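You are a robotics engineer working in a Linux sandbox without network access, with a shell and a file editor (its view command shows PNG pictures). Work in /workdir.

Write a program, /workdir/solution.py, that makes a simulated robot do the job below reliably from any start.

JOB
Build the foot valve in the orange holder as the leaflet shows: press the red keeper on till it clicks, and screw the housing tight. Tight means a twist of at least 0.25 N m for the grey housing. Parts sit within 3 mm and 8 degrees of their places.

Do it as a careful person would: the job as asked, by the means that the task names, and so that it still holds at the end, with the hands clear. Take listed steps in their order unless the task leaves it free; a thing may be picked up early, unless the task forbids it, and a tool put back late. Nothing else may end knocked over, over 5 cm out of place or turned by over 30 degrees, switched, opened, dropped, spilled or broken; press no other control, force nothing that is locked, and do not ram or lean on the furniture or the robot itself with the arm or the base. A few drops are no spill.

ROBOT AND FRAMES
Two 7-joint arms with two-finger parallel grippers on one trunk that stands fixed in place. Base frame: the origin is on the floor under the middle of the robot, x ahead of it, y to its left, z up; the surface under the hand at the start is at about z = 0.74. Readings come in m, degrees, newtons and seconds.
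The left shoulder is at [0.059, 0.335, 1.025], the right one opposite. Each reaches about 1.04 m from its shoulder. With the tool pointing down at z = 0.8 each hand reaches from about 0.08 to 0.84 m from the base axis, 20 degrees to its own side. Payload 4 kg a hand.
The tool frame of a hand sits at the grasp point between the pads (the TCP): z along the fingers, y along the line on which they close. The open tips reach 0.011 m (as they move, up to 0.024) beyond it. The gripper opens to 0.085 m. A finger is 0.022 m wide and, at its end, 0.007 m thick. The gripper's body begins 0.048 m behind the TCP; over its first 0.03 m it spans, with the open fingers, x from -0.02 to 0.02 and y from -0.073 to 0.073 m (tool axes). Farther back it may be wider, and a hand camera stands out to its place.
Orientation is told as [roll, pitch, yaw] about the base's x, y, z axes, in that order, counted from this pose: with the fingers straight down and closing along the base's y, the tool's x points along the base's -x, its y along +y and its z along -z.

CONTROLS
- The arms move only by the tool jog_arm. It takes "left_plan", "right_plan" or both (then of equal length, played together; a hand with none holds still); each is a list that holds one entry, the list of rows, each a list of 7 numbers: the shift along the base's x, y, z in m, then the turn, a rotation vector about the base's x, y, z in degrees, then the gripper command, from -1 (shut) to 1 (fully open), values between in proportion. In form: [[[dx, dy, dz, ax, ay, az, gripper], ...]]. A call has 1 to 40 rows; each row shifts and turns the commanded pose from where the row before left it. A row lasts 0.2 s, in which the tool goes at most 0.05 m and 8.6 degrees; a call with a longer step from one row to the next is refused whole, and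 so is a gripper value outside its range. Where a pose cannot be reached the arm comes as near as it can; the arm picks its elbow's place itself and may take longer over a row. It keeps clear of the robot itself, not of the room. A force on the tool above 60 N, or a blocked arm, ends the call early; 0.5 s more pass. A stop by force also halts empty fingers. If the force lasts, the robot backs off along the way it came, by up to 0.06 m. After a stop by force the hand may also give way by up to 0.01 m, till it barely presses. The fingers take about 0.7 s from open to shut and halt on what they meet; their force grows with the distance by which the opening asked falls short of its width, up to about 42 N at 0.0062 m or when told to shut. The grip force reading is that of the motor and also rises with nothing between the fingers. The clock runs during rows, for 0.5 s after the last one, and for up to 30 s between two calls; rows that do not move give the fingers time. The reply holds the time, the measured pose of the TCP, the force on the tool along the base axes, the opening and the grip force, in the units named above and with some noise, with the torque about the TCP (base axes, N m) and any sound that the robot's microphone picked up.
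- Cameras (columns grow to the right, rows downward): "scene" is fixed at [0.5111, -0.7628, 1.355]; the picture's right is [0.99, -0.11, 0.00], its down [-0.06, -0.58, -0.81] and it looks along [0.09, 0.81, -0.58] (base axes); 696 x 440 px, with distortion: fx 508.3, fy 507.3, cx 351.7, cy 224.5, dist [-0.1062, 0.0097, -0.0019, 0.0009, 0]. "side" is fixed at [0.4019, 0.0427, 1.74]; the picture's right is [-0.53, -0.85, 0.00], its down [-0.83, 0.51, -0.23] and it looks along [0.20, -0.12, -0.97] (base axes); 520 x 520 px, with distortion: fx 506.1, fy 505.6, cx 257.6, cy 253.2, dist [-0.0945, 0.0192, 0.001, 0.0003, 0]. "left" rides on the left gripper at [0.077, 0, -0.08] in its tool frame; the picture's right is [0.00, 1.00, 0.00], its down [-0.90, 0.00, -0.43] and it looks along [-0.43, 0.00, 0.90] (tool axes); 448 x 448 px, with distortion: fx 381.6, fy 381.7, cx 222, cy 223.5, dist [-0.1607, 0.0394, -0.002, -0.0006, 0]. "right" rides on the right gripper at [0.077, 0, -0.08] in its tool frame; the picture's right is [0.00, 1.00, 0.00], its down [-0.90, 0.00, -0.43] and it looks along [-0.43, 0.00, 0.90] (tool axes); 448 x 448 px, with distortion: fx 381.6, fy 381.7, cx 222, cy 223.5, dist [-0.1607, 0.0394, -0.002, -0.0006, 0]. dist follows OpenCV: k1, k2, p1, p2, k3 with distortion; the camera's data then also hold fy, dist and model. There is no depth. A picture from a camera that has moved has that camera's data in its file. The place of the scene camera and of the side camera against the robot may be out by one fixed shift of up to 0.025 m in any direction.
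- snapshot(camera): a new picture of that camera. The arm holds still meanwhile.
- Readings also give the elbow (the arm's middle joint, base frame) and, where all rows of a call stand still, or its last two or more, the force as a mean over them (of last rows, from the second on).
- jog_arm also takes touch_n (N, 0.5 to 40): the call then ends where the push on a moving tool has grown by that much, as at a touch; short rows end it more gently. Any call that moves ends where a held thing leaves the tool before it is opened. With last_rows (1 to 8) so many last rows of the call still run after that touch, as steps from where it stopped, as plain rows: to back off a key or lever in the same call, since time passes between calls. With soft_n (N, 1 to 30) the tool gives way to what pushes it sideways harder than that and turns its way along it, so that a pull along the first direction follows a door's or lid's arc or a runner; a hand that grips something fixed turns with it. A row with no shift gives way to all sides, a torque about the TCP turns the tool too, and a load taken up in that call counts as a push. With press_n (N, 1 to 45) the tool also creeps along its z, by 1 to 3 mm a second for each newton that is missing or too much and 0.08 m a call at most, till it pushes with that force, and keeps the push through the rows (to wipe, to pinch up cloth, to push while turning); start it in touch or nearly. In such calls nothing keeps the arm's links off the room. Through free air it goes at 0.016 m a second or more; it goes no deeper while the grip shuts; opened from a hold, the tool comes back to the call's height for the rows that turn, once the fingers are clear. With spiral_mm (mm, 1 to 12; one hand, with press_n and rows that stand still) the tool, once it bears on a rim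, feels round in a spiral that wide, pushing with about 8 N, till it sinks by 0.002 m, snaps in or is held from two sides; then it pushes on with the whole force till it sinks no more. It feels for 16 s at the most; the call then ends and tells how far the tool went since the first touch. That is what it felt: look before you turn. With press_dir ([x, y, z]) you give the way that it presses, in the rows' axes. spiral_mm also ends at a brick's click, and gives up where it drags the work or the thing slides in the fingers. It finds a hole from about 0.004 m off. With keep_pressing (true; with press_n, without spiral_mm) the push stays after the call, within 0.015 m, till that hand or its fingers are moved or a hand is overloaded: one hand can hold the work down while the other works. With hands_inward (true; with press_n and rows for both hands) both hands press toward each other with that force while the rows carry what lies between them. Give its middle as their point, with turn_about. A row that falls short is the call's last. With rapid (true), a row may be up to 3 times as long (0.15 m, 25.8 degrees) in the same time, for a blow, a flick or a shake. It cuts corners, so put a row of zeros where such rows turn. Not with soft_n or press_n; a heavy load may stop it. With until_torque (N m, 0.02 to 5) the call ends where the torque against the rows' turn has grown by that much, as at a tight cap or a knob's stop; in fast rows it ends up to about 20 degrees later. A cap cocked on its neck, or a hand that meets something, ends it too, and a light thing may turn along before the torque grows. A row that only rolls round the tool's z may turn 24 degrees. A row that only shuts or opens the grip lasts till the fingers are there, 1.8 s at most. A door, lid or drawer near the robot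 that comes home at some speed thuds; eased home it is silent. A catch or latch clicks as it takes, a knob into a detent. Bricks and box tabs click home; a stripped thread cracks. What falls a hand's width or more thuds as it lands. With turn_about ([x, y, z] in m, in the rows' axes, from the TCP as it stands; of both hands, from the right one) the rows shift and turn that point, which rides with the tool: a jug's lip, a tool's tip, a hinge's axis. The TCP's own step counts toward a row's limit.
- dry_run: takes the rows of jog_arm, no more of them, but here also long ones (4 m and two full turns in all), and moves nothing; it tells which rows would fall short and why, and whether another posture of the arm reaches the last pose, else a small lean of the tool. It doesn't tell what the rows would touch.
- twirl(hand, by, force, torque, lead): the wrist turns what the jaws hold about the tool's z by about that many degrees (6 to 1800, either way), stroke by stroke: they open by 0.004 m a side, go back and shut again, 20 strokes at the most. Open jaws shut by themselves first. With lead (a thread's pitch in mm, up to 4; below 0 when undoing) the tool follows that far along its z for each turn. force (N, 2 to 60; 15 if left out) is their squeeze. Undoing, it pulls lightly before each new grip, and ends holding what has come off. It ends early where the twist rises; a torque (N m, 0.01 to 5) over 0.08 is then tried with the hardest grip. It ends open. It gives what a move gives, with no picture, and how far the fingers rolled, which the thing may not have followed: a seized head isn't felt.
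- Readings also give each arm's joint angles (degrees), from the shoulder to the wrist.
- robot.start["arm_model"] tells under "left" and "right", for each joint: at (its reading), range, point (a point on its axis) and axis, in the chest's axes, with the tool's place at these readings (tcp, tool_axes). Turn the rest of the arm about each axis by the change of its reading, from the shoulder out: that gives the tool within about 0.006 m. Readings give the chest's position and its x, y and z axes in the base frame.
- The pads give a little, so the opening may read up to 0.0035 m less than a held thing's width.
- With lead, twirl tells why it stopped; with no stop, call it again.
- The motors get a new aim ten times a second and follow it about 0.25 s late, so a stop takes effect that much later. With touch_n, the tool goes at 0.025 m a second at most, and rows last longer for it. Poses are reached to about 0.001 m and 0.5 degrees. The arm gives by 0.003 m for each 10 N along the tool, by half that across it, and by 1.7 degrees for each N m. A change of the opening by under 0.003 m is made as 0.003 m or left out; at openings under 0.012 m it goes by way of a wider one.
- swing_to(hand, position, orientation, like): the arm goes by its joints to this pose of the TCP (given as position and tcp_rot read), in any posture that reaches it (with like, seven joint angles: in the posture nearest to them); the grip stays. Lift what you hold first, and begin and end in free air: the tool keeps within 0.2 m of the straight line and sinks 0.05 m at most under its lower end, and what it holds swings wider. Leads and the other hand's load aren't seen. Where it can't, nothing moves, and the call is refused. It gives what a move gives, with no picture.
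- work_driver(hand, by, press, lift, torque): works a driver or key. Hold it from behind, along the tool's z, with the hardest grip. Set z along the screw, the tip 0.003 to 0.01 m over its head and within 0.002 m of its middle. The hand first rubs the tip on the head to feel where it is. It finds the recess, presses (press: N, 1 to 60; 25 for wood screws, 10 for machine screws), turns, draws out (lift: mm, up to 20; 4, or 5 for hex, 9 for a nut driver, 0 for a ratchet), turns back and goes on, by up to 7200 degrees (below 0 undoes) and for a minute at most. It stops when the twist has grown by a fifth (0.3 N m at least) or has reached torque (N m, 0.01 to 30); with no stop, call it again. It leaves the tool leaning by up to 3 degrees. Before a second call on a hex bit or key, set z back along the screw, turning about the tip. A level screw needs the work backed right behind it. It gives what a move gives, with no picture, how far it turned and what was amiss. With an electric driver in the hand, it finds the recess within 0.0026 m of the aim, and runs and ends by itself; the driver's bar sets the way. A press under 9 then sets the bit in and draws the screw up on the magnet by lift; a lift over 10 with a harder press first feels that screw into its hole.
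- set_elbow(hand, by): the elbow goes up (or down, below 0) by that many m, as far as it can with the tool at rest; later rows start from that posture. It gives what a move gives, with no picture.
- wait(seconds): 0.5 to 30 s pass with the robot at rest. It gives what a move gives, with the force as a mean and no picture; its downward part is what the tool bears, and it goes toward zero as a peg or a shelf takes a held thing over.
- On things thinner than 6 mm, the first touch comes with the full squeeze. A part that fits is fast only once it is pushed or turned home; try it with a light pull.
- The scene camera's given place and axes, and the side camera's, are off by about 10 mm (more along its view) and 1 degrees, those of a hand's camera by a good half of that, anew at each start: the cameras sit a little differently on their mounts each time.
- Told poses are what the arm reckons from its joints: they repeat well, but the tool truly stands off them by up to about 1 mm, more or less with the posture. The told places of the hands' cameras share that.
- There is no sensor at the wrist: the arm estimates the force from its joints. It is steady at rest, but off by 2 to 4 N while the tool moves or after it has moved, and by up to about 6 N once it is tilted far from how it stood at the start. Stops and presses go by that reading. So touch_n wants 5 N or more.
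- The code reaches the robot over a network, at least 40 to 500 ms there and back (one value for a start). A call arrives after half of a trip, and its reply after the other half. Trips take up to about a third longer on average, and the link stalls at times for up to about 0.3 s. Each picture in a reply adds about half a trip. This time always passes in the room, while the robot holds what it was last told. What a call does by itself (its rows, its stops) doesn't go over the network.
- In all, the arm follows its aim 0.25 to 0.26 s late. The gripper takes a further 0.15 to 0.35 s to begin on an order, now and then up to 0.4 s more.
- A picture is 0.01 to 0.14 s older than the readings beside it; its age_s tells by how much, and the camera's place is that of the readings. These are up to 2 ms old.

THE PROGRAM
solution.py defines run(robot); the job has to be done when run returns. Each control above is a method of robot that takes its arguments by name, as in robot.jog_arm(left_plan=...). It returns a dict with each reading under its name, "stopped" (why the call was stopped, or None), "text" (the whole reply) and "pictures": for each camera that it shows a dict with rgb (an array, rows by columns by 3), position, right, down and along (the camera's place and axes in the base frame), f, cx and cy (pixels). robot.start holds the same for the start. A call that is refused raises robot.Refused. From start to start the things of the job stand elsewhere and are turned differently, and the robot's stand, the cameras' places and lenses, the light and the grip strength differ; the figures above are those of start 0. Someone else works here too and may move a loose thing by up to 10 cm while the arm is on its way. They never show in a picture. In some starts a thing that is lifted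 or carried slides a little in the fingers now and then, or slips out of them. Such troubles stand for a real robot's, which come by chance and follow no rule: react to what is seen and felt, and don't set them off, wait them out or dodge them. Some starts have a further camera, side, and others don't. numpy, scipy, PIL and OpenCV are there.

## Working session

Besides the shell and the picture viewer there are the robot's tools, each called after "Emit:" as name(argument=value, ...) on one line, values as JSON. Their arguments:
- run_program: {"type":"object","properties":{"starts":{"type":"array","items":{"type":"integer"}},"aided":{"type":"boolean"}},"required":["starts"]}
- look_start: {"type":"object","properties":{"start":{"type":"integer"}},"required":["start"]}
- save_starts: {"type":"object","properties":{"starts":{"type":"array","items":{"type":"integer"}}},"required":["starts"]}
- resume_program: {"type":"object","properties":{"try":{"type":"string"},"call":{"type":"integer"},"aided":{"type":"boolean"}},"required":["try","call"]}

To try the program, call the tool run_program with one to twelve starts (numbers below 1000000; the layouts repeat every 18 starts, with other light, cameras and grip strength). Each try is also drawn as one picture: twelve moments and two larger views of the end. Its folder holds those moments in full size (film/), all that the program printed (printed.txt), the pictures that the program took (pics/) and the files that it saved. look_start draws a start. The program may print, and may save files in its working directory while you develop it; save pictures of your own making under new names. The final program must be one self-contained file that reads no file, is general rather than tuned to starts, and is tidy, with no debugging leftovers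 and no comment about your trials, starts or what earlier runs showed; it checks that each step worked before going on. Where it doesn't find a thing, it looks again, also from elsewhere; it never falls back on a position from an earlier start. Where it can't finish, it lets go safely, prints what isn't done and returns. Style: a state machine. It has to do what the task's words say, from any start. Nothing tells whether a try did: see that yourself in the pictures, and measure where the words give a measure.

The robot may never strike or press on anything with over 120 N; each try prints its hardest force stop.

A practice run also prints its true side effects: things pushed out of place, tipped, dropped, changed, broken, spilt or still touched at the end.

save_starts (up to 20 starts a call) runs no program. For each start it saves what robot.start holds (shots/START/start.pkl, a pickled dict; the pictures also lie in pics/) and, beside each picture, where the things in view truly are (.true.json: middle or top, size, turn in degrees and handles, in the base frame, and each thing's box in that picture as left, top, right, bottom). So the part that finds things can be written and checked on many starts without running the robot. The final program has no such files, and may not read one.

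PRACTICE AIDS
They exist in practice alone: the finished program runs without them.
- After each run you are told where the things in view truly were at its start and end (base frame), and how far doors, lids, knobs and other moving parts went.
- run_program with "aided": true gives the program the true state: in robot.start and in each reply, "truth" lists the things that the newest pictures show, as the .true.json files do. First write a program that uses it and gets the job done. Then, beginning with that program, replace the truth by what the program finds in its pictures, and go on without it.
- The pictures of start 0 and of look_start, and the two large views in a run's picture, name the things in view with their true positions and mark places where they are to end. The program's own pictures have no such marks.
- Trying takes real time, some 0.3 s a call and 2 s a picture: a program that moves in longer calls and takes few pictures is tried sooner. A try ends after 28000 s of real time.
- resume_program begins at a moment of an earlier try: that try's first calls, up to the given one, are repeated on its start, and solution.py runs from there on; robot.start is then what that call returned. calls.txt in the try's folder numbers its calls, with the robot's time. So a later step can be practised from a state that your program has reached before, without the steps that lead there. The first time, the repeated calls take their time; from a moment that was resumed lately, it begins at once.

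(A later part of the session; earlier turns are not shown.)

```bash
cd /workdir; for s in 0 1 2 4 5 6; do echo "== $s"; grep -n -B4 -A1 "Setback\|HELD" runs/026_start$s/printed.txt | cut -c1-260 | head -24; done
```

```text
== 0
64-    sink True went -2.1 of 35.0 side [0.6 0.3] bottom 98.5 F [-0.6  0.1  0.7]
65-disc/INSERT call 170 t 262 cpu 36
66-    in-hand #39 1.38 [ 0.6 -0.   0. ] [-0.   0.6 -0. ] err [-1.1  1.3  0.5] tilt 1/2
67-    refine #39 seat 1.12 moved [0.4 1.4 0.1] at [ 1.1  1.6 53.4] tilt 0.8 err [-0.5  1.   1.2] tilt 1/0
68:    HELD [0.2 0.4 4.2] [0.  0.  0.1] at [619.8  50.5 871.2] [118.9   0.3  -0.1] F [-0.4  0.6  4.2] [21.7, 52.5, -11.5, 57.3, 9.9, 71.2, 29.1] time: 267.6 left_position: [0.6198, 0.0505, 0.8712] left_tcp_rot: [-0.1, -0.3, 118.9] left_ft_force: [-0.4, 0.6, 4.
69:Setback with the disc: the left arm was held up
70-disc/RECOVER call 175 t 268 cpu 36
71:    HELD [-0.4 -0.5 -4.7] [-0.   0.2  0. ] at [619.4  50.  881.5] [118.9   0.4   0.1] F [ 0.   0.  -1.7] [21.7, 52.0, -11.6, 56.3, 9.7, 72.9, 29.2] time: 269.0 left_position: [0.6194, 0.05, 0.8815] left_tcp_rot: [0.1, -0.4, 118.9] left_ft_force: [0.0, 0.0, 
72:Setback with the disc: the left arm was held up
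73-disc/RECOVER call 176 t 269 cpu 36
74-disc/SET_DOWN call 178 t 271 cpu 36
75:Setback with the disc: there is no way to put it down
76-disc/RECOVER call 178 t 271 cpu 36
--
101-disc/INSERT call 217 t 318 cpu 37
102-    in-hand #45 1.44 [-0.2 -0.  -0. ] [ 0.  -1.3  0. ] err [-1.2  1.8 -0.5] tilt 1/2
103-    refine #45 seat 1.11 moved [0.1 1.1 0.1] at [ 0.8  1.3 53.4] tilt 0.7 err [-0.8  0.7  1.2] tilt 1/0
104-    sink False went 10.8 of 9.5 side [ 0.2 -0. ] bottom 94.8 F [-0.6 -0.8  0.6]
105:    HELD [ 0.6 -0.3  4.4] [ 0.  -0.1  0. ] at [618.3  52.3 837. ] [118.7  -2.1  -0.3] F [-1.2 -0.1  5.9] [20.4, 52.7, -11.9, 63.9, 9.6, 62.4, 29.5] time: 328.3 left_position: [0.6183, 0.0523, 0.837] left_tcp_rot: [-0.3, 2.1, 118.7] left_ft_force: [-1.2, -0
106:Setback with the disc: the left arm was held up
107-disc/RECOVER call 223 t 328 cpu 37
108-disc/SET_DOWN call 225 t 331 cpu 37
109:Setback with the disc: there is no way to put it down
110-disc/RECOVER call 225 t 331 cpu 37
== 1
130-    dry: right hand would fall short: row 8 (row 8: the arm would meet the other arm; short by 0.082 m and 0.0 degrees; no clear posture reaches the last pose from here; it does with the tool turned by [8.0, 0.0, 12.0] degrees about the base axes)
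131-    heard thud
132-    stop: stopped (right hand): the held thing left the tool; the commanded pose is now the measured one
133-    dry: right hand would fall short: row 7 (row 7: the arm would meet the other arm; short by 0.083 m and 0.0 degrees; no clear posture reaches the last pose from here; it does with the tool turned by [8.0, 0.0, 12.0] degrees about the base axes)
134:Setback with the housing: the right arm does not reach
135-housing/RECOVER call 318 t 458 cpu 48
--
137-    find #72 housing None 
138-    find #74 housing ('0.66', [374.0, -405.0, 782.0], 180) 
139-    find #76 housing None 
140-    find #78 housing None 
141:Setback with the housing: it is not where it seemed to be
142-housing/RECOVER call 342 t 480 cpu 51
143-housing/LOCATE call 342 t 480 cpu 51
144-housing/SURVEY call 342 t 480 cpu 51
145-housing/TAKE_STOCK call 370 t 506 cpu 52
146-    find #86 housing None 
147:Setback with the housing: it is not found
148-housing/RECOVER call 370 t 506 cpu 53
149-housing/LOCATE call 370 t 506 cpu 53
150-housing/SURVEY call 370 t 506 cpu 53
151-housing/TAKE_STOCK call 398 t 533 cpu 53
152-    find #94 housing None 
153:Setback with the housing: it is not found
== 2
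== 4
13-strainer/LOCATE call 62 t 92 cpu 28
14-    find #19 strainer ('1.76', [732.0, -26.0, 769.0], 0) err [ 0.4  0.5 -0.3] tilt 0/0
15-strainer/PICK call 68 t 122 cpu 30
16-    plan right w 40.6 open 59 [199.9 -10.   -0. ] phi 10
17:Setback with the strainer: it has moved
18-strainer/RECOVER call 72 t 128 cpu 30
--
24-    plan right w 40.6 open 59 [200.5  -5.    0. ] phi 5
25-    sink False went 15.4 of 15.8 side [-0.1  0. ]  F [ 0.4 -0.7  0. ]
26-    closed 42.0 force 23.9 calls 1
27-    stop: stopped in row 7 (right hand): the held thing left the tool; the commanded pose is now the measured one
28:    HELD [ 0.1 -0.1  0.7] [-0.   0.1  0. ] at [717.6 -96.8 891.3] [201.   -4.9   0. ] F [0.  0.  0.3] [18.7, 58.8, -2.3, 39.1, 1.9, 77.2, 0.9] time: 155.1 left_position: [0.3785, 0.422, 1.0017] left_tcp_rot: [0.1, 0.1, 179.8] left_ft_force: [1.1, 1.9, 1.2] 
29:Setback with the strainer: it slipped from the fingers
30-strainer/RECOVER call 99 t 155 cpu 35
--
92-disc/INSERT call 243 t 346 cpu 54
93-    in-hand #60 1.32 [-0.  -0.2 -0. ] [ 0.2 -0.2 -0.1] err [-1.3 -0.6 -0.6] tilt 0/3
94-    refine #60 seat 1.32 moved [-1.2 -0.6  0.1] at [-0.5 -1.5 51.7] tilt 0.6 err [-1.5 -0.2 -0.4] tilt 1/0
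95-    sink False went 9.8 of 10.1 side [-0.1 -0.6] bottom 96.4 F [0.8 1.6 0.8]
96:    HELD [ 0.3 -0.6  4.3] [0.1 0.  0. ] at [615.8 -51.5 836.8] [0.3 2.3 0.3] F [0.1 2.2 5.8] [24.0, 64.0, -35.1, 45.8, 34.0, 75.9, 130.2] time: 361.5 left_position: [0.6158, -0.0515, 0.8368] left_tcp_rot: [0.3, -2.3, 0.3] left_ft_force: [0.1, 2.2, 5.8] left
97:Setback with the disc: the left arm was held up
98-disc/RECOVER call 249 t 362 cpu 54
99-disc/INSERT call 251 t 364 cpu 54
100-    in-hand #61 1.37 [0.  0.1 0. ] [-0.1  0.5  0.1] err [-1.6 -0.8 -0.1] tilt 1/2
== 5
== 6
50-disc/INSERT call 147 t 234 cpu 35
51-    in-hand #36 1.38 [-0.  0. -0.] [ 0.2  0.2 -0.1] err [-0.3 -1.1 -0.6] tilt 0/3
52-    refine #36 seat 1.19 moved [-0.3  0.3  0.1] at [ 0.8 -0.7 52.7] tilt 0.5 err [-0.1  0.4  0.6] tilt 1/0
53-    sink False went 10.4 of 10.1 side [ 0.1 -0.3] bottom 95.8 F [ 1.5 -0.7  0.3]
54:    HELD [ 0.6 -0.1  4.4] [ 0.1 -0.1 -0.1] at [669.8  51.6 837. ] [255.2   3.4   0.5] F [0.4 1.3 4.6] [28.4, 60.0, 15.8, 47.4, -17.8, 73.4, -90.5] time: 246.5 left_position: [0.6698, 0.0516, 0.837] left_tcp_rot: [0.5, -3.4, -104.8] left_ft_force: [0.4, 1.3,
55:Setback with the disc: the left arm was held up
56-disc/RECOVER call 153 t 246 cpu 35
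57-disc/INSERT call 155 t 250 cpu 35
58-    in-hand #37 1.39 [ 0. -0.  0.] [ 0.2  0.1 -0.2] err [-0.3 -0.3  0.2] tilt 0/4
59-    refine #37 seat 1.12 moved [-0.4  1.   0.1] at [ 0.8  0.  52.7] tilt 0.3 err [-0.2  0.1  0.6] tilt 0/0
60-    sink False went 8.8 of 10.1 side [ 0.6 -0. ] bottom 97.2 F [1.4 0.9 0.2]
61:    HELD [ 1.  -0.1  4.3] [ 0.1 -0.  -0.1] at [670.   52.3 837. ] [255.    3.5   0.5] F [0.8 2.  4.4] [28.2, 60.0, 15.6, 47.4, -17.6, 73.5, -90.3] time: 260.9 left_position: [0.67, 0.0523, 0.837] left_tcp_rot: [0.5, -3.5, -105.0] left_ft_force: [0.8, 2.0, 4
62:Setback with the disc: the left arm was held up
63-disc/RECOVER call 161 t 261 cpu 35
64:    HELD [-1.2  0.8 -5.3] [ 0.  -0.   0.1] at [668.8  53.1 846.7] [255.1   3.5   0.5] F [ 2.2  1.  -1.4] [28.2, 59.2, 15.6, 47.2, -17.5, 74.5, -90.5] time: 263.1 left_position: [0.6688, 0.0531, 0.8467] left_tcp_rot: [0.5, -3.5, -104.9] left_ft_force: [2.2, 
65:Setback with the disc: the left arm was held up
66-disc/RECOVER call 162 t 263 cpu 35
67-disc/INSERT call 164 t 266 cpu 35
68-    in-hand #38 1.38 [-0. -0. -0.] [ 0.1 -0.  -0.1] err [-0.2 -0.8 -0.2] tilt 0/3
69-    refine #38 seat 1.10 moved [-0.7  1.1  0.1] at [ 0.5  0.1 52.7] tilt 0.3 err [-0.6 -0.8  0.6] tilt 0/0
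70-    sink False went 9.8 of 10.2 side [ 0. -0.] bottom 96.4 F [ 1.3 -0.4  1. ]
71:    HELD [ 0.6 -0.4  4.3] [-0.1  0.2  0. ] at [669.3  52.  837. ] [255.    3.8   0.4] F [0.  1.3 5.3] [28.0, 60.0, 15.2, 47.4, -17.6, 73.6, -90.3] time: 276.9 left_position: [0.6693, 0.052, 0.837] left_tcp_rot: [0.4, -3.8, -105.0] left_ft_force: [0.0, 1.3, 
72:Setback with the disc: the left arm was held up
73-disc/RECOVER call 170 t 277 cpu 35
```

```bash
cd /workdir; sed -n 52,190p runs/026_start0/printed.txt | cut -c1-170
```

```text
    sink False went 11.6 of 11.9 side [0.2 0.1]  F [-0.5 -0.6 -0.5]
    closed 31.3 force 19.4 calls 1
    in-hand #36 1.34 [-0.3  0.5 -0.3] [-0.2  1.6  0. ] err [-0.8  2.5 -0.8] tilt 2/1
disc/INSERT call 154 t 241 cpu 35
    in-hand #37 1.39 [-0. -0. -0.] [-0.1  0.1  0.1] err [-1.   2.7 -0.3] tilt 0/2
    refine #37 seat 1.15 moved [0.2 1.6 0.2] at [ 0.9  1.8 53.4] tilt 1.0 err [-0.7  1.2  1.3] tilt 1/0
    sink False went 5.8 of 9.6 side [ 1.2 -0.7] bottom 99.9 F [-1.6  0.2  6.1]
    sink True went -2.8 of 35.0 side [ 0.5 -0.4] bottom 99.5 F [-1.1 -1.   0.3]
disc/INSERT call 162 t 252 cpu 35
    in-hand #38 1.40 [-0.2  0.   0. ] [-0.  -2.3  0. ] err [-1.   2.7 -1. ] tilt 2/4
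    refine #38 seat 1.11 moved [0.3 1.5 0.1] at [ 1.   1.6 53.4] tilt 0.7 err [-0.6  1.1  1.2] tilt 1/0
    sink False went 6.8 of 9.2 side [0.1 0.6] bottom 98.4 F [-1.  -0.3  3.8]
    sink True went -2.1 of 35.0 side [0.6 0.3] bottom 98.5 F [-0.6  0.1  0.7]
disc/INSERT call 170 t 262 cpu 36
    in-hand #39 1.38 [ 0.6 -0.   0. ] [-0.   0.6 -0. ] err [-1.1  1.3  0.5] tilt 1/2
    refine #39 seat 1.12 moved [0.4 1.4 0.1] at [ 1.1  1.6 53.4] tilt 0.8 err [-0.5  1.   1.2] tilt 1/0
    HELD [0.2 0.4 4.2] [0.  0.  0.1] at [619.8  50.5 871.2] [118.9   0.3  -0.1] F [-0.4  0.6  4.2] [21.7, 52.5, -11.5, 57.3, 9.9, 71.2, 29.1] time: 267.6 left_position: [
Setback with the disc: the left arm was held up
disc/RECOVER call 175 t 268 cpu 36
    HELD [-0.4 -0.5 -4.7] [-0.   0.2  0. ] at [619.4  50.  881.5] [118.9   0.4   0.1] F [ 0.   0.  -1.7] [21.7, 52.0, -11.6, 56.3, 9.7, 72.9, 29.2] time: 269.0 left_posit
Setback with the disc: the left arm was held up
disc/RECOVER call 176 t 269 cpu 36
disc/SET_DOWN call 178 t 271 cpu 36
Setback with the disc: there is no way to put it down
disc/RECOVER call 178 t 271 cpu 36
disc/INSERT call 178 t 271 cpu 36
    in-hand #40 1.38 [ 0. -0. -0.] [ 0.  0. -0.] err [-0.6  1.8  0.5] tilt 0/2
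    refine #40 seat 1.10 moved [0.4 1.4 0.1] at [ 1.1  1.4 53.4] tilt 0.5 err [-0.5  1.   1.3] tilt 0/0
    sink True went 5.9 of 9.9 side [ 0.6 -0.3] bottom 100.0 F [-0.8 -0.1  1.3]
disc/INSERT call 185 t 280 cpu 36
    in-hand #41 1.40 [-0.5  0.   0. ] [-0.  -0.8 -0. ] err [-1.2  1.9 -0.5] tilt 1/2
    refine #41 seat 1.12 moved [0.3 1.  0.1] at [ 0.9  1.2 53.4] tilt 0.9 err [-0.6  0.6  1.2] tilt 1/0
    sink False went 7.0 of 9.3 side [0.2 0.1] bottom 98.3 F [-1.3 -0.4  2.7]
    sink True went -2.0 of 35.0 side [0.4 0. ] bottom 98.4 F [-0.3 -0.6  0.6]
disc/INSERT call 193 t 289 cpu 36
    in-hand #42 1.38 [0.6 0.  0. ] [ 0.   0.9 -0. ] err [-1.1  1.5  0.2] tilt 1/1
    refine #42 seat 1.09 moved [0.4 1.2 0.1] at [ 1.1  1.4 53.4] tilt 0.8 err [-0.5  0.8  1.2] tilt 1/0
    sink False went 6.3 of 10.1 side [0.3 0.1] bottom 100.0 F [-1.4  0.2  6.2]
    sink True went -3.5 of 35.0 side [ 0.1 -0.2] bottom 100.3 F [-0.1 -0.1  2.1]
disc/INSERT call 201 t 299 cpu 36
    in-hand #43 1.41 [-0.7  0.   0. ] [-0.  -1.1 -0. ] err [-0.5  2.2 -0.9] tilt 1/2
    refine #43 seat 1.11 moved [0.3 1.1 0.1] at [ 1.   1.3 53.4] tilt 0.7 err [-0.6  0.7  1.2] tilt 1/0
    sink False went 6.2 of 9.2 side [0.1 0.2] bottom 99.0 F [-2.  -1.   5.2]
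    sink True went -2.4 of 35.0 side [0.2 0.1] bottom 98.9 F [-1.2 -1.3  0.9]
disc/INSERT call 209 t 309 cpu 37
    in-hand #44 1.40 [ 0.3 -0.   0. ] [-0.  -0.1 -0. ] err [-1.2  2.3 -0. ] tilt 0/2
    refine #44 seat 1.10 moved [0.  1.1 0.1] at [ 0.7  1.2 53.4] tilt 0.7 err [-0.9  0.7  1.2] tilt 1/0
    sink False went 6.0 of 9.6 side [ 0.5 -0.7] bottom 99.7 F [-1.2 -0.8  6.4]
    sink True went -3.0 of 35.0 side [ 0.1 -0.3] bottom 99.6 F [ 0.1 -0.8  0.4]
disc/INSERT call 217 t 318 cpu 37
    in-hand #45 1.44 [-0.2 -0.  -0. ] [ 0.  -1.3  0. ] err [-1.2  1.8 -0.5] tilt 1/2
    refine #45 seat 1.11 moved [0.1 1.1 0.1] at [ 0.8  1.3 53.4] tilt 0.7 err [-0.8  0.7  1.2] tilt 1/0
    sink False went 10.8 of 9.5 side [ 0.2 -0. ] bottom 94.8 F [-0.6 -0.8  0.6]
    HELD [ 0.6 -0.3  4.4] [ 0.  -0.1  0. ] at [618.3  52.3 837. ] [118.7  -2.1  -0.3] F [-1.2 -0.1  5.9] [20.4, 52.7, -11.9, 63.9, 9.6, 62.4, 29.5] time: 328.3 left_posit
Setback with the disc: the left arm was held up
disc/RECOVER call 223 t 328 cpu 37
disc/SET_DOWN call 225 t 331 cpu 37
Setback with the disc: there is no way to put it down
disc/RECOVER call 225 t 331 cpu 37
disc/INSERT call 225 t 331 cpu 37
    in-hand #46 1.43 [-0.  0. -0.] [ 0.  -0.1  0. ] err [-1.1  2.  -0.5] tilt 0/1
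    refine #46 seat 1.11 moved [-0.4  1.2  0.1] at [ 0.3  1.3 53.4] tilt 0.6 err [-0.3  0.8  1.2] tilt 1/0
    sink False went 11.5 of 9.5 side [-0.1  0.2] bottom 93.9 F [-0.3 -0.4 -0.6]
    sink True went 30.1 of 35.0 side [0.2 0.3] bottom 65.4 F [-1.1 -0.6  1.3]
disc/INSPECT call 234 t 347 cpu 37
    refine #48 disc 1.39 moved [-0.1  1.1  0.3] at [ 0.5  1.2 64.3] tilt 2.2 err [-0.1  0.8  0.5] tilt 2/0
disc/NEXT_PART call 240 t 350 cpu 38
flange/LOCATE call 240 t 350 cpu 38
    find #50 flange ('1.15', [723.0, 7.0, 748.0], 135) err [  4.6   4.  -15.6] tilt 135/0
flange/PICK call 246 t 354 cpu 39
    plan left w 27.8 open 46 [198.9   1.   10.5] phi 135
Setback with the flange: it has moved
flange/RECOVER call 250 t 360 cpu 39
flange/LOCATE call 252 t 364 cpu 39
    find #53 flange ('0.90', [717.0, 3.0, 764.0], 0) err [-0.7  0.4  0. ] tilt 0/0
flange/PICK call 258 t 368 cpu 40
    plan left w 13.8 open 32 [150. -10.   0.] phi 10
    sink False went 13.1 of 13.5 side [0.6 0.3]  F [-0.9 -0.5  0.5]
    closed 13.5 force 24.6 calls 1
    in-hand #55 1.77 [-0.1  0.4 -0.1] [-0.  -1.2 -0.1] err [-0.9  1.   0.7] tilt 1/0
flange/INSERT call 268 t 382 cpu 41
    in-hand #56 1.74 [0.1 0.1 0.1] [-0.1 -0.2 -0.2] err [-1.2  1.1 -0.1] tilt 0/1
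    refine #56 seat 1.39 moved [0.3 0.1 0.1] at [ 1.1 -0.2 53.3] tilt 0.4 err [-0.6 -0.3  1.2] tilt 0/0
    sink False went 9.3 of 9.0 side [ 0.1 -0.1] bottom 95.7 F [-0.2 -1.8  1.2]
    sink False went 27.0 of 30.0 side [ 0.1 -0.3] bottom 68.9 F [-1.8 -1.6  3.9]
flange/INSPECT call 277 t 398 cpu 41
    refine #58 flange 1.29 moved [ 0.8 -0.3  1.7] at [ 1.5 -0.3 70.7] tilt 0.4 err [-0.2  0.4  1.7] tilt 0/0
flange/NEXT_PART call 283 t 401 cpu 42
spring/LOCATE call 283 t 401 cpu 42
    find #60 spring ('0.85', [612.0, -216.0, 747.0], 0) err [-1.   0.2  0.3] tilt 0/0
spring/PICK call 291 t 410 cpu 42
    plan right w 12 open 30 [180.  -0.   0.] phi 0
    sink False went 18.6 of 18.7 side [0.6 0.3]  F [ 0.7  1.3 -0.2]
    closed 11.9 force 25.1 calls 1
    in-hand #62 0.69 [-0.1  0.  -0.1] [-0.   0.1  0. ] err [-2.2  0.3 -0.5] tilt 0/0
spring/INSERT call 301 t 425 cpu 43
    in-hand #63 0.76 [-0. -0. -0.] [ 0.   0.2 -0. ] err [-1.9 -0.7  0. ] tilt 0/0
    refine #63 seat 1.00 moved [-0.6 -0.5 -0. ] at [-0.3 -0.3 53.2] tilt 1.4 err [-1.5  0.1  1.1] tilt 1/0
    sink False went 9.1 of 9.0 side [ 0.3 -0.1] bottom 95.9 F [0.7 1.2 0.5]
    sink False went 17.2 of 20.0 side [ 0.4 -0.1] bottom 78.8 F [-0.3 -0.7  5.2]
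spring/INSPECT call 310 t 440 cpu 43
    refine #65 spring 1.12 moved [ 0.9 -0.5 -1.5] at [ 1.7 -0.5 77.5] tilt 0.7 err [-1.   0.1 -1.3] tilt 1/0
spring/NEXT_PART call 316 t 443 cpu 43
keeper/LOCATE call 316 t 443 cpu 43
    find #67 keeper ('1.50', [718.0, -107.0, 764.0], 0) err [-0.9 -0.4 -0.3] tilt 0/0
keeper/PICK call 322 t 448 cpu 44
    plan right w 17.8 open 36 [240.  -5.  -0.] phi 5
    sink False went 18.9 of 18.2 side [-0.3 -0.5]  F [1.5 0.4 0.4]
    closed 17.3 force 24.5 calls 1
    heard thud
    stop: stopped in row 10 (right hand): the held thing left the tool; the commanded pose is now the measured one
    HELD [ 0.2  0.2 -0. ] [ 0.1 -0.  -0.1] at [ 717.9 -108.7  896.3] [239.9  -5.1   0. ] F [0.2 0.4 0.7] [15.1, 59.4, -6.7, 37.3, 2.4, 79.7, 41.3] time: 462.9 left_positi
Setback with the keeper: it slipped from the fingers
keeper/RECOVER call 331 t 463 cpu 44
keeper/LOCATE call 331 t 463 cpu 44
    find #70 keeper None 
    find #72 keeper None 
Setback with the keeper: it is not where it seemed to be
keeper/RECOVER call 343 t 472 cpu 44
keeper/LOCATE call 343 t 472 cpu 44
keeper/SURVEY call 343 t 472 cpu 44
keeper/TAKE_STOCK call 371 t 502 cpu 44
    find #80 housing ('1.11', [757.0, -338.0, 766.0], 90) 
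    find #80 o-ring ('1.21', [589.0, 272.0, 761.0], 0) 
    find #80 keeper ('1.34', [737.0, -311.0, 749.0], 90) 
keeper/LOCATE call 371 t 502 cpu 48
    find #82 keeper ('1.44', [738.0, -311.0, 749.0], 90) err [-0.4 -0.9 -0.1] tilt 90/90
keeper/PICK call 377 t 510 cpu 48
Setback with the keeper: there is no way to take it
keeper/RECOVER call 377 t 510 cpu 49
keeper/LOCATE call 377 t 510 cpu 49
    find #84 keeper ('1.44', [737.0, -311.0, 749.0], 90) err [-0.5 -0.8 -0.1] tilt 90/90
keeper/PICK call 383 t 514 cpu 50
Setback with the keeper: there is no way to take it
keeper/RECOVER call 383 t 514 cpu 50
keeper/LOCATE call 383 t 514 cpu 50
    find #86 keeper ('1.44', [738.0, -311.0, 749.0], 90) err [-0.4 -1.  -0.1] tilt 90/90
keeper/PICK call 389 t 519 cpu 51
Setback with the keeper: there is no way to take it
```

View /workdir/runs/026_start0/film.png

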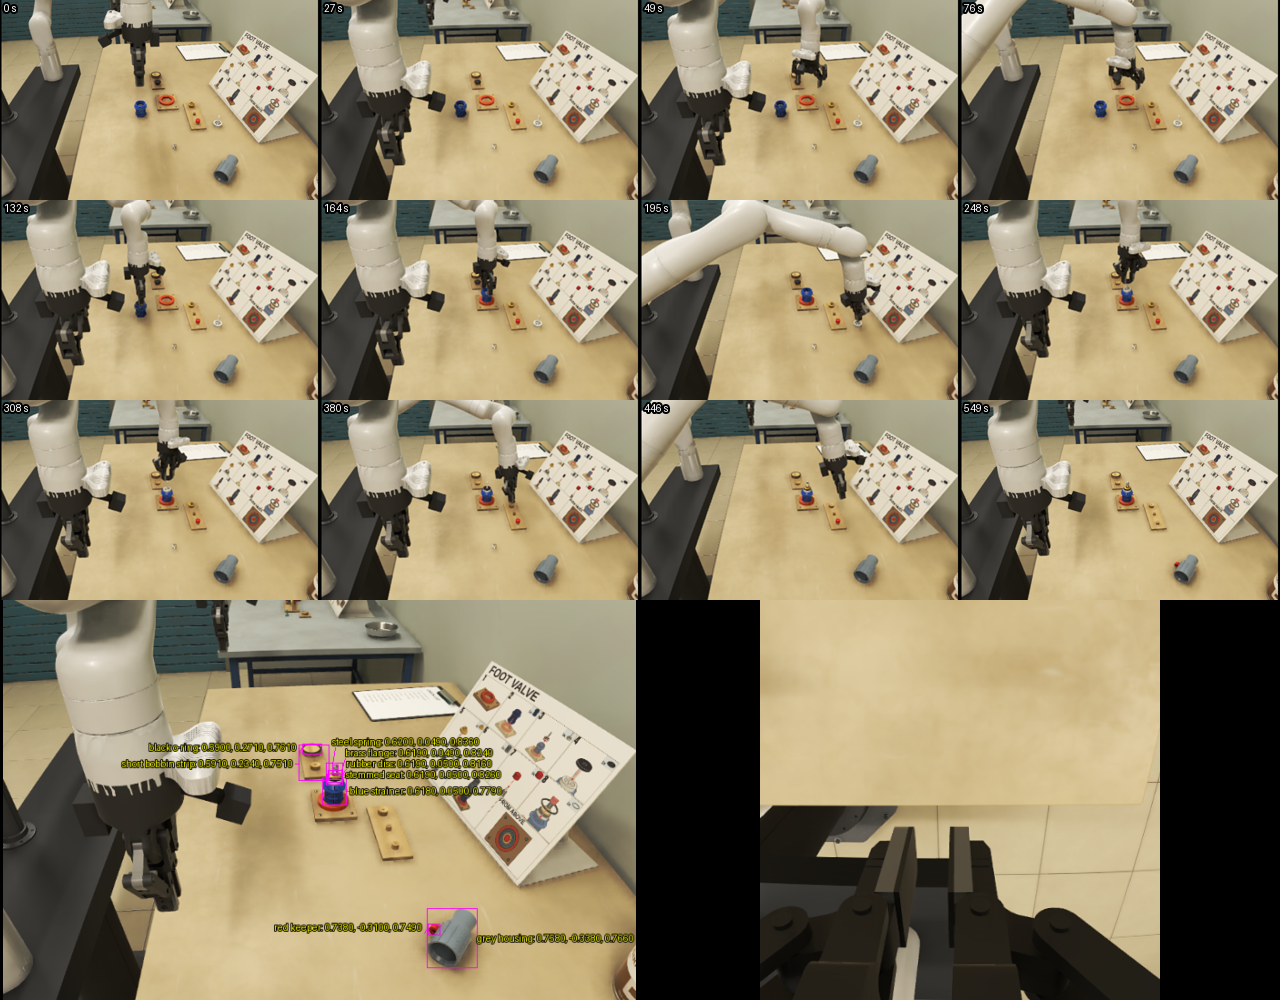

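```bash
cd /workdir; echo == 1; sed -n 118,141p runs/026_start1/printed.txt | cut -c1-200; sed -n 300,322p runs/026_start1/calls.txt | cut -c1-200; echo == 4;  sed -n 13,62p runs/026_start4/printed.txt | cut -c1-150; echo == 6; sed -n 74,112p runs/026_start6/printed.txt | cut -c1-150
```

```text
== 1
o-ring/INSPECT call 289 t 417 cpu 41
    refine #66 o-ring 0.97 moved [ 0.1 -0.2 -0.3] at [ 0.2  0.1 45.7] tilt 2.1 err [-0.7  0.3 -0.4] tilt 2/0
o-ring/NEXT_PART call 295 t 420 cpu 41
housing/LOCATE call 295 t 420 cpu 41
    find #68 housing ('1.23', [411.0, -376.0, 766.0], 90) err [ 1.2 -0.5  0.1] tilt 90/90
housing/PICK call 303 t 428 cpu 42
    plan right w 52.2 open 70 [139.1  35.   -0. ] phi 55
    sink False went 41.3 of 42.5 side [0.2 0.1]  F [-0.3 -0.3  1.4]
    closed 51.2 force 17.8 calls 1
    in-hand #70 0.73 [1.7 0.  2.4] [-0.  -1.2  0.1] err [ 0.2 -0.7 -0.6] tilt 91/92
housing/INSERT call 313 t 452 cpu 48
housing/SET_DOWN call 313 t 452 cpu 48
    dry: right hand would fall short: row 8 (row 8: the arm would meet the other arm; short by 0.082 m and 0.0 degrees; no clear posture reaches the last pose from here; it does with the tool turned b
    heard thud
    stop: stopped (right hand): the held thing left the tool; the commanded pose is now the measured one
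    dry: right hand would fall short: row 7 (row 7: the arm would meet the other arm; short by 0.083 m and 0.0 degrees; no clear posture reaches the last pose from here; it does with the tool turned b
Setback with the housing: the right arm does not reach
housing/RECOVER call 318 t 458 cpu 48
housing/LOCATE call 318 t 458 cpu 48
    find #72 housing None 
    find #74 housing ('0.66', [374.0, -405.0, 782.0], 180) 
    find #76 housing None 
    find #78 housing None 
Setback with the housing: it is not where it seemed to be
300 426.8 s snapshot
301 426.9 s dry_run
302 428.3 s jog_arm
303 428.4 s snapshot
304 437.3 s jog_arm
305 437.4 s dry_run
306 440.1 s jog_arm
307 440.2 s snapshot
308 441.5 s jog_arm
309 445.3 s jog_arm
310 447.3 s jog_arm
311 448.7 s jog_arm
312 451.7 s jog_arm
313 451.8 s snapshot
314 452.2 s dry_run
315 453.2 s jog_arm
316 454.8 s jog_arm
317 457.9 s swing_to
318 458.0 s dry_run
319 458.2 s dry_run
320 459.6 s jog_arm
321 459.7 s snapshot
322 459.9 s dry_run
== 4
strainer/LOCATE call 62 t 92 cpu 28
    find #19 strainer ('1.76', [732.0, -26.0, 769.0], 0) err [ 0.4  0.5 -0.3] tilt 0/0
strainer/PICK call 68 t 122 cpu 30
    plan right w 40.6 open 59 [199.9 -10.   -0. ] phi 10
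Setback with the strainer: it has moved
strainer/RECOVER call 72 t 128 cpu 30
strainer/LOCATE call 72 t 128 cpu 30
    find #22 strainer ('1.32', [719.0, -96.0, 769.0], 0) err [-0.4 -0.5 -0.3] tilt 0/0
    find #24 strainer ('1.70', [719.0, -96.0, 769.0], 0) err [-0.2 -0.4 -0.2] tilt 0/0
    find #26 strainer ('1.79', [719.0, -96.0, 769.0], 0) err [-0.1 -0.2 -0.3] tilt 0/0
strainer/PICK call 90 t 141 cpu 35
    plan right w 40.6 open 59 [200.5  -5.    0. ] phi 5
    sink False went 15.4 of 15.8 side [-0.1  0. ]  F [ 0.4 -0.7  0. ]
    closed 42.0 force 23.9 calls 1
    stop: stopped in row 7 (right hand): the held thing left the tool; the commanded pose is now the measured one
    HELD [ 0.1 -0.1  0.7] [-0.   0.1  0. ] at [717.6 -96.8 891.3] [201.   -4.9   0. ] F [0.  0.  0.3] [18.7, 58.8, -2.3, 39.1, 1.9, 77.2, 0.9] time: 1
Setback with the strainer: it slipped from the fingers
strainer/RECOVER call 99 t 155 cpu 35
strainer/LOCATE call 99 t 155 cpu 35
    find #29 strainer ('1.57', [747.0, -86.0, 764.0], 85) err [-0.6  0.3  0.3] tilt 85/82
    find #31 strainer ('1.67', [748.0, -86.0, 764.0], 85) err [-0.4 -0.4  0.3] tilt 85/82
    find #33 strainer ('1.57', [748.0, -86.0, 764.0], 85) err [-0.3  0.4  0.3] tilt 85/82
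strainer/PICK call 117 t 168 cpu 39
    plan left w 51 open 69 [195.5 -20.2  14.9] phi 105
    sink False went 49.1 of 49.4 side [-0.6  1.6]  F [0.1 1.3 1.1]
    closed 50.9 force 19.1 calls 1
    in-hand #35 1.40 [-1.  -0.1  2.8] [ 0.   1.6 -1.1] err [ 0.5 -0.7 -2.6] tilt 84/84
strainer/INSERT call 129 t 194 cpu 41
strainer/SET_DOWN call 129 t 194 cpu 41
    in-hand #36 1.26 [ 0.3 -0.2 -0.9] [-0.1  2.4 -0. ] err [-0.4  0.4 -1.5] tilt 82/82
    sink True went 10.0 of 14.0 side [0.2 0.9] bottom 9.8 F [1.1 1.2 2. ]
strainer/LOCATE call 137 t 207 cpu 41
    find #38 strainer ('1.48', [469.0, -42.0, 764.0], 85) err [-0.1 -0.3  0.3] tilt 85/82
strainer/PICK call 143 t 210 cpu 43
    plan left w 51 open 69 [271.8  35.    0. ] phi 50
    sink False went 40.6 of 40.8 side [-0.3 -0.3]  F [ 0.3  1.8 -0.3]
    closed 49.2 force 19.0 calls 1
    in-hand #40 1.46 [ 1.1 -0.4  1.6] [-0.  -0.6 -0.1] err [-0.9  1.1 -0.5] tilt 86/84
strainer/INSERT call 153 t 230 cpu 48
strainer/SET_DOWN call 153 t 230 cpu 48
    in-hand #41 1.42 [ 0.2 -0.1  0.2] [-0.  -0.1 -0.4] err [-1.1  0.8  1.9] tilt 0/5
    sink True went 4.8 of 14.0 side [ 0.8 -0.1] bottom -6.8 F [-0.5  1.5  0.2]
strainer/LOCATE call 161 t 243 cpu 49
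    find #43 strainer ('1.56', [477.0, -41.0, 769.0], 0) err [-0.1 -0.1 -0.2] tilt 0/0
strainer/PICK call 167 t 248 cpu 50
    plan right w 40.6 open 59 [164.9  -0.    0. ] phi 0
    sink False went 15.3 of 15.3 side [1.1 0.3]  F [0.  0.1 0. ]
    closed 42.0 force 24.2 calls 1
    in-hand #45 1.48 [-0.  -0.2 -0. ] [-0.  -0.2  0.8] err [-0.2  0.7 -0.3] tilt 0/0
strainer/INSERT call 179 t 268 cpu 51
== 6
disc/SET_DOWN call 172 t 281 cpu 35
Setback with the disc: there is no way to put it down
disc/RECOVER call 172 t 281 cpu 35
disc/INSERT call 172 t 281 cpu 35
    in-hand #39 1.40 [ 0. -0.  0.] [ 0.1  0.1 -0.1] err [-0.3 -0.3 -0.4] tilt 0/3
    refine #39 seat 1.10 moved [-0.8  1.7  0. ] at [ 0.3  0.7 52.7] tilt 0.6 err [ 0.3 -0.2  0.5] tilt 1/0
    sink False went 7.8 of 10.2 side [ 0.1 -0.1] bottom 98.3 F [1.1 1.4 3. ]
    sink False went 31.1 of 35.0 side [-0.1  0.2] bottom 65.2 F [1.4 1.7 5.6]
disc/INSPECT call 181 t 297 cpu 35
    refine #41 disc 1.39 moved [-0.3  1.4 -1.9] at [ 0.8  0.5 62.1] tilt 1.3 err [ 0.7 -1.5 -1.8] tilt 1/0
disc/NEXT_PART call 187 t 300 cpu 36
flange/LOCATE call 187 t 300 cpu 36
    find #43 flange ('1.67', [708.0, -59.0, 764.0], 0) err [ 0.  -0.1 -0. ] tilt 0/0
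flange/PICK call 193 t 304 cpu 37
    plan right w 13.8 open 32 [225. -10.  -0.] phi 10
    sink False went 13.2 of 13.5 side [-0.2 -0.1]  F [-0.4  0.  -0.3]
    closed 13.5 force 18.7 calls 1
    in-hand #45 1.79 [0.3 0.1 0.2] [ 0.  -0.8  0. ] err [ 0.3 -0.4  0. ] tilt 1/0
flange/INSERT call 205 t 326 cpu 38
    stop: stopped in row 7 (right hand): the held thing left the tool; the commanded pose is now the measured one
    HELD [-0.2 -0.4  0.1] [-0.3  0.   0.1] at [655.1  34.8 900.6] [225.5 -10.4   0.2] F [-0.7 -0.6  0.5] [27.3, 53.7, -8.0, 49.6, 4.5, 66.8, 12.5] tim
Setback with the flange: it slipped from the fingers
flange/RECOVER call 207 t 328 cpu 38
flange/LOCATE call 207 t 328 cpu 38
    find #47 flange None 
    find #49 flange ('1.57', [628.0, -78.0, 745.0], 180) 
    find #51 flange ('1.50', [627.0, -78.0, 745.0], 180) 
flange/PICK call 225 t 343 cpu 40
Setback with the flange: there is no way to take it
flange/RECOVER call 225 t 343 cpu 40
flange/LOCATE call 225 t 343 cpu 40
    find #53 flange ('1.48', [627.0, -78.0, 745.0], 180) 
flange/PICK call 231 t 347 cpu 41
Setback with the flange: there is no way to take it
flange/RECOVER call 231 t 347 cpu 41
flange/LOCATE call 231 t 347 cpu 41
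    find #55 flange ('1.50', [627.0, -78.0, 745.0], 180) 
flange/PICK call 237 t 352 cpu 42
Setback with the flange: there is no way to take it
```

View /workdir/runs/026_start1/film.png

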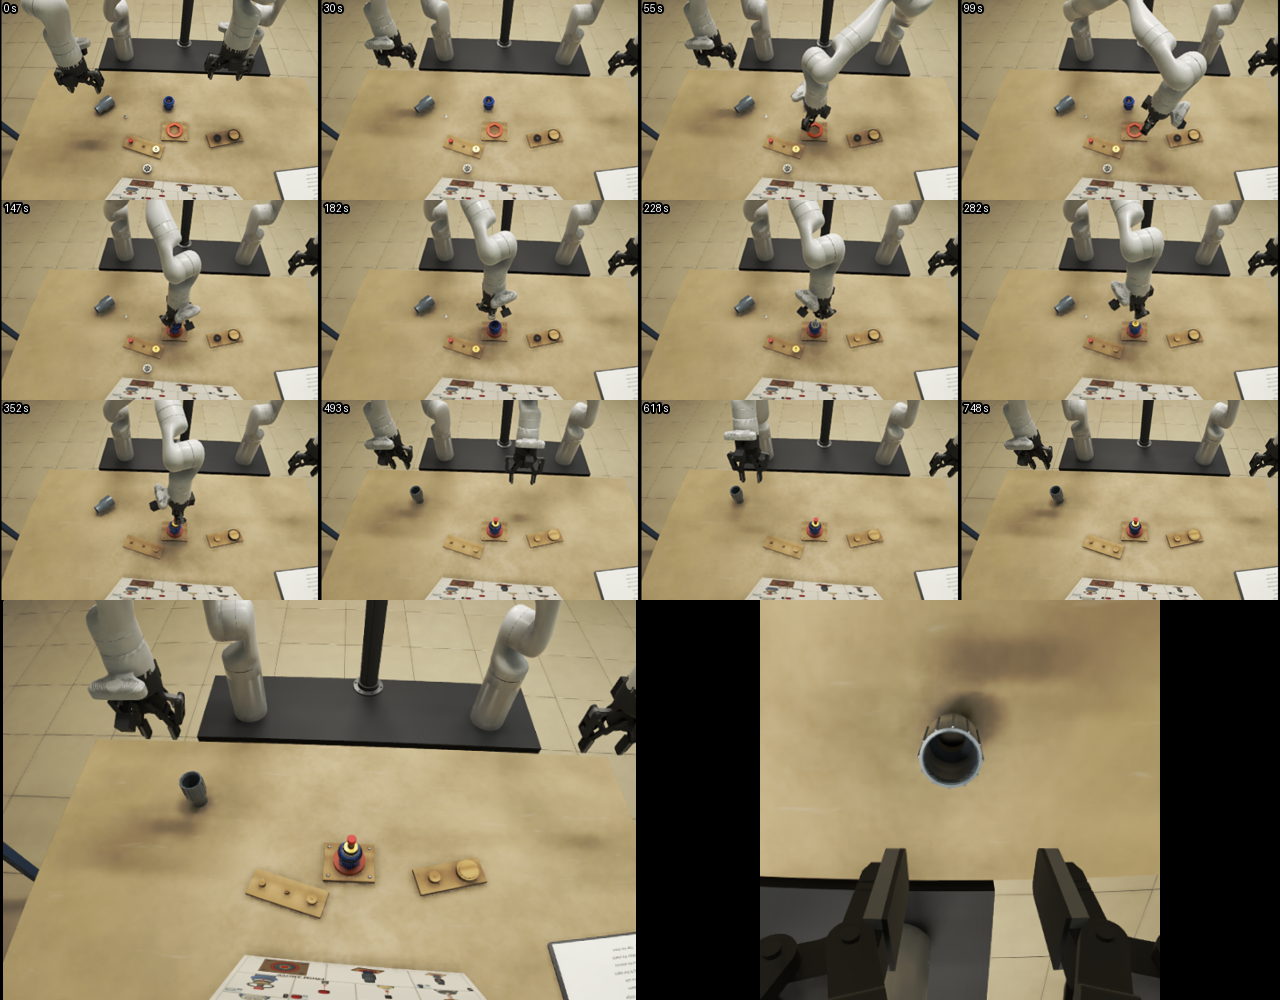

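```bash
cd /workdir; cat dev/logs.py dev/lib.py; head -c 600 dev/e7.py; echo ...; grep -l "o-ring" dev/e*.py; ls runs | tr '\n' ' '; cat /tmp/p.py
```

```text
exec(open('/workdir/dev/lib.py').read())
np.set_printoptions(precision=2,suppress=True,linewidth=180)
N={p.name:p for p in PARTS+(HOLDER,)}
class Shot:
    def __init__(s,l,run,k):
        s.tag,s.hand,s._p,s._t,s.opening,s._m,s.truth,w,g=l; s.run,s.k=run,k
        s.part=N.get(s.tag.split('/')[0]); s.state=s.tag.split('/')[1]; s.tool=Pose(*s._t)
        s.built={N[n]:Pose(*p) for n,p in w['built'].items()}; s.loose={N[n]:Pose(*p) for n,p in w['loose'].items()}
        s.hold=g and Pose(g[0],g[1]); s.grip=g and Grip(*g[2])
    def view(s): return View(dict(s._p,rgb=cv2.imdecode(s._p['rgb'],1)),s.tool,s.opening,Pose(*s._m))
    def true(s,part=None):
        for n,t in s.truth.items():
            if n.endswith((part or s.part).name): return t
    def bench(s):
        b=Bench(); b.built=dict(s.built)
        for p,at in s.loose.items(): b.note(p,at)
        return b
def shots(run):
    d=glob.glob('/workdir/runs/'+run)[0]
    return [Shot(l,os.path.basename(d),k) for k,l in enumerate(pickle.load(open(d+'/log.pkl','rb')))]
def runs(pat): return sorted(os.path.basename(os.path.dirname(f)) for f in glob.glob('/workdir/runs/'+pat+'/log.pkl'))
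def label(im,t): cv2.putText(im,t,(3,14),0,.45,(255,0,0),1); return im
import pickle,sys,glob,json,os
_src=''.join(open('/workdir/dev/'+f).read() for f in sorted(os.listdir('/workdir/dev')) if f[0]=='p' and f[1].isdigit() and f.endswith('.py'))
exec(compile(_src,'solution_src','exec'))
def rot_of(rpy): return Rotation.from_euler('xyz',rpy,degrees=True).as_matrix()@POINTING_DOWN
def overlay(view,items,half=80,sc=4,centre=None,flip=False):
    c=view.project(items[0][1](np.array([0,0,items[0][0].height/2]))) if centre is None else np.array(centre)
    M=np.array([[sc,0,-(c[0]-half)*sc],[0,sc,-(c[1]-half)*sc]],float); n=int(2*half*sc)
    im=cv2.warpAffine(np.ascontiguousarray(view.rgb[...,::-1]),M,(n,n),flags=cv2.INTER_CUBIC)
    for shape,pose in items:
        idx,border=shape.edges(pose.inverse()(view.camera.p)); P=pose(shape.middles[idx])
        ok=view.shows(P); uv=view.project(P)@M[:,:2].T+M[:,2]
        for q,b,o in zip(uv,border,ok):
            if o: cv2.circle(im,(int(round(q[0])),int(round(q[1]))),1,(0,255,0) if b else (255,0,255),-1)
    return im[::-1,::-1].copy() if flip else im
def grid(ims,cols,size=None):
    if size: ims=[cv2.resize(i,(size,size),interpolation=cv2.INTER_AREA) for i in ims]
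    H=max(i.shape[0] for i in ims); W=max(i.shape[1] for i in ims); rows=(len(ims)+cols-1)//cols
    M=np.zeros((rows*H,cols*W,3),np.uint8)
    for k,i in enumerate(ims): M[k//cols*H:k//cols*H+i.shape[0],k%cols*W:k%cols*W+i.shape[1]]=i
    return M
def still(L,w): L.asked=w; L.jog([[0]*6]*4); return L.r[L.name+'_finger_force']
def path(a,b,n):
    return [tool_pose(a[0]+(np.array(b[0])-a[0])*t,a[1]+(b[1]-a[1])*t,a[2]+(b[2]-a[2])*t) for t in np.linspace(0,1,n+1)[1:]]
def run(robot):
    L,R=hands(robot); S=Pose([.5677,.05,.75]); L.asked=.056; P=Pose([.6975,.2875,.759])
    L.move(tool_pose([*P.p[:2],.95]),tool_pose([*P.p[:2],.80]))
    g=tool_pose([*P.p[:2],.771]); L.move(g); still(L,.046); w0=L.opening; ask=w0-.0004
    for k in range(14):
        still(L,w0+.004); f=still(L,ask); print(ask,f)
        if .3<=f<=.9: break
        ask+=.00...
dev/e3.py
dev/e4.py
dev/e5.py
dev/e6.py
dev/e7.py
002_start3 003_start3 004_start3 005_start3 006_start3 007_start3 008_start3 009_start3 010_start0 010_start1 010_start2 010_start3 011_start0 011_start2 012_start0 012_start2 013_start0 013_start2 014_start0 014_start1 014_start2 015_start0 016_start0 016_start1 016_start2 016_start4 017_start3 018_start3 019_start3 020_start6 020_start8 021_start18 021_start19 021_start20 021_start21 021_start22 021_start23 021_start24 021_start25 021_start26 022_start18 022_start21 022_start23 022_start24 022_start27 022_start28 022_start29 022_start30 022_start31 022_start32 022_start33 022_start34 024_start3 025_start3 026_start0 026_start1 026_start2 026_start4 026_start5 026_start6 exec(open('dev/lib.py').read())
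import time
np.set_printoptions(precision=2,suppress=True,linewidth=160)
exec(open('dev/layouts.py').read().split("if __name__")[0])
K=pickle.load(open('dev/known.pkl','rb'))
class Rb: pass
def bench_of(s):
    T=LAY[s]; b=Bench(); b.built[HOLDER]=Pose([*H[str(s)],PLATE_TOP])
    for k in K:
        if k%18==s: b.leaflet=Pose(*K[k][1])
    for part in PARTS:
        t=[t for n,t in T.items() if n.endswith(part.name)][0]
        lv=t['foot_top_z'][0]; lv=min([TABLE,STRIP_TOP,BOBBIN_TOP],key=lambda l:abs(l-lv))
        b.note(part,part.shape.resting(np.array(t['centre']),lv,t['tilt']%180,t['yaw']+30*part.keyed+90*(part is SPRING)))
    r=Rb(); r.start=pickle.load(open(f'shots/{s}/start.pkl','rb')); hs=[Hand(r,n) for n in('left','right')]
    for h in hs: h.aim=h.home; h.roll=0
    return b,hs
for s in (list(map(int,sys.argv[1:])) or range(18)):
    b,hs=bench_of(s); print('layout',s)
    for part in PARTS:
        for k in range(4):
            t0=time.time(); P=Planner(b,hs,part); g=P.pick([]); 
            if not g: print('  ',part.name,'NO PLAN'); break
            tool=g.tool(b.loose[part]); c,f=P.fitting(g); kind='fit'
            gr=min(b.ground(part.shape.middle(b.loose[part])),part.shape.lowest(b.loose[part]))
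            if not f: c,f=P.setting_down(g); kind='down'
            print('  %-8s %-5s w%.0f o%.0f'%(part.name,g.hand.name,g.grip.width,g.opening*1e3),np.round(g.hand.angles(tool)),'st %.2f cr %.1f phi %.0f'%(g.hand.strain(tool),P.crowding(g,tool,gr),g.lean),kind,f.p,np.round(g.hand.angles(f)),'st %.2f c %.1f t %.1f'%(g.hand.strain(f),c,time.time()-t0))
            if kind=='fit': break
            b.note(part,f@g.hold)
        b.built[part]=b.place_of(part,part.fit.home); del b.loose[part]
```

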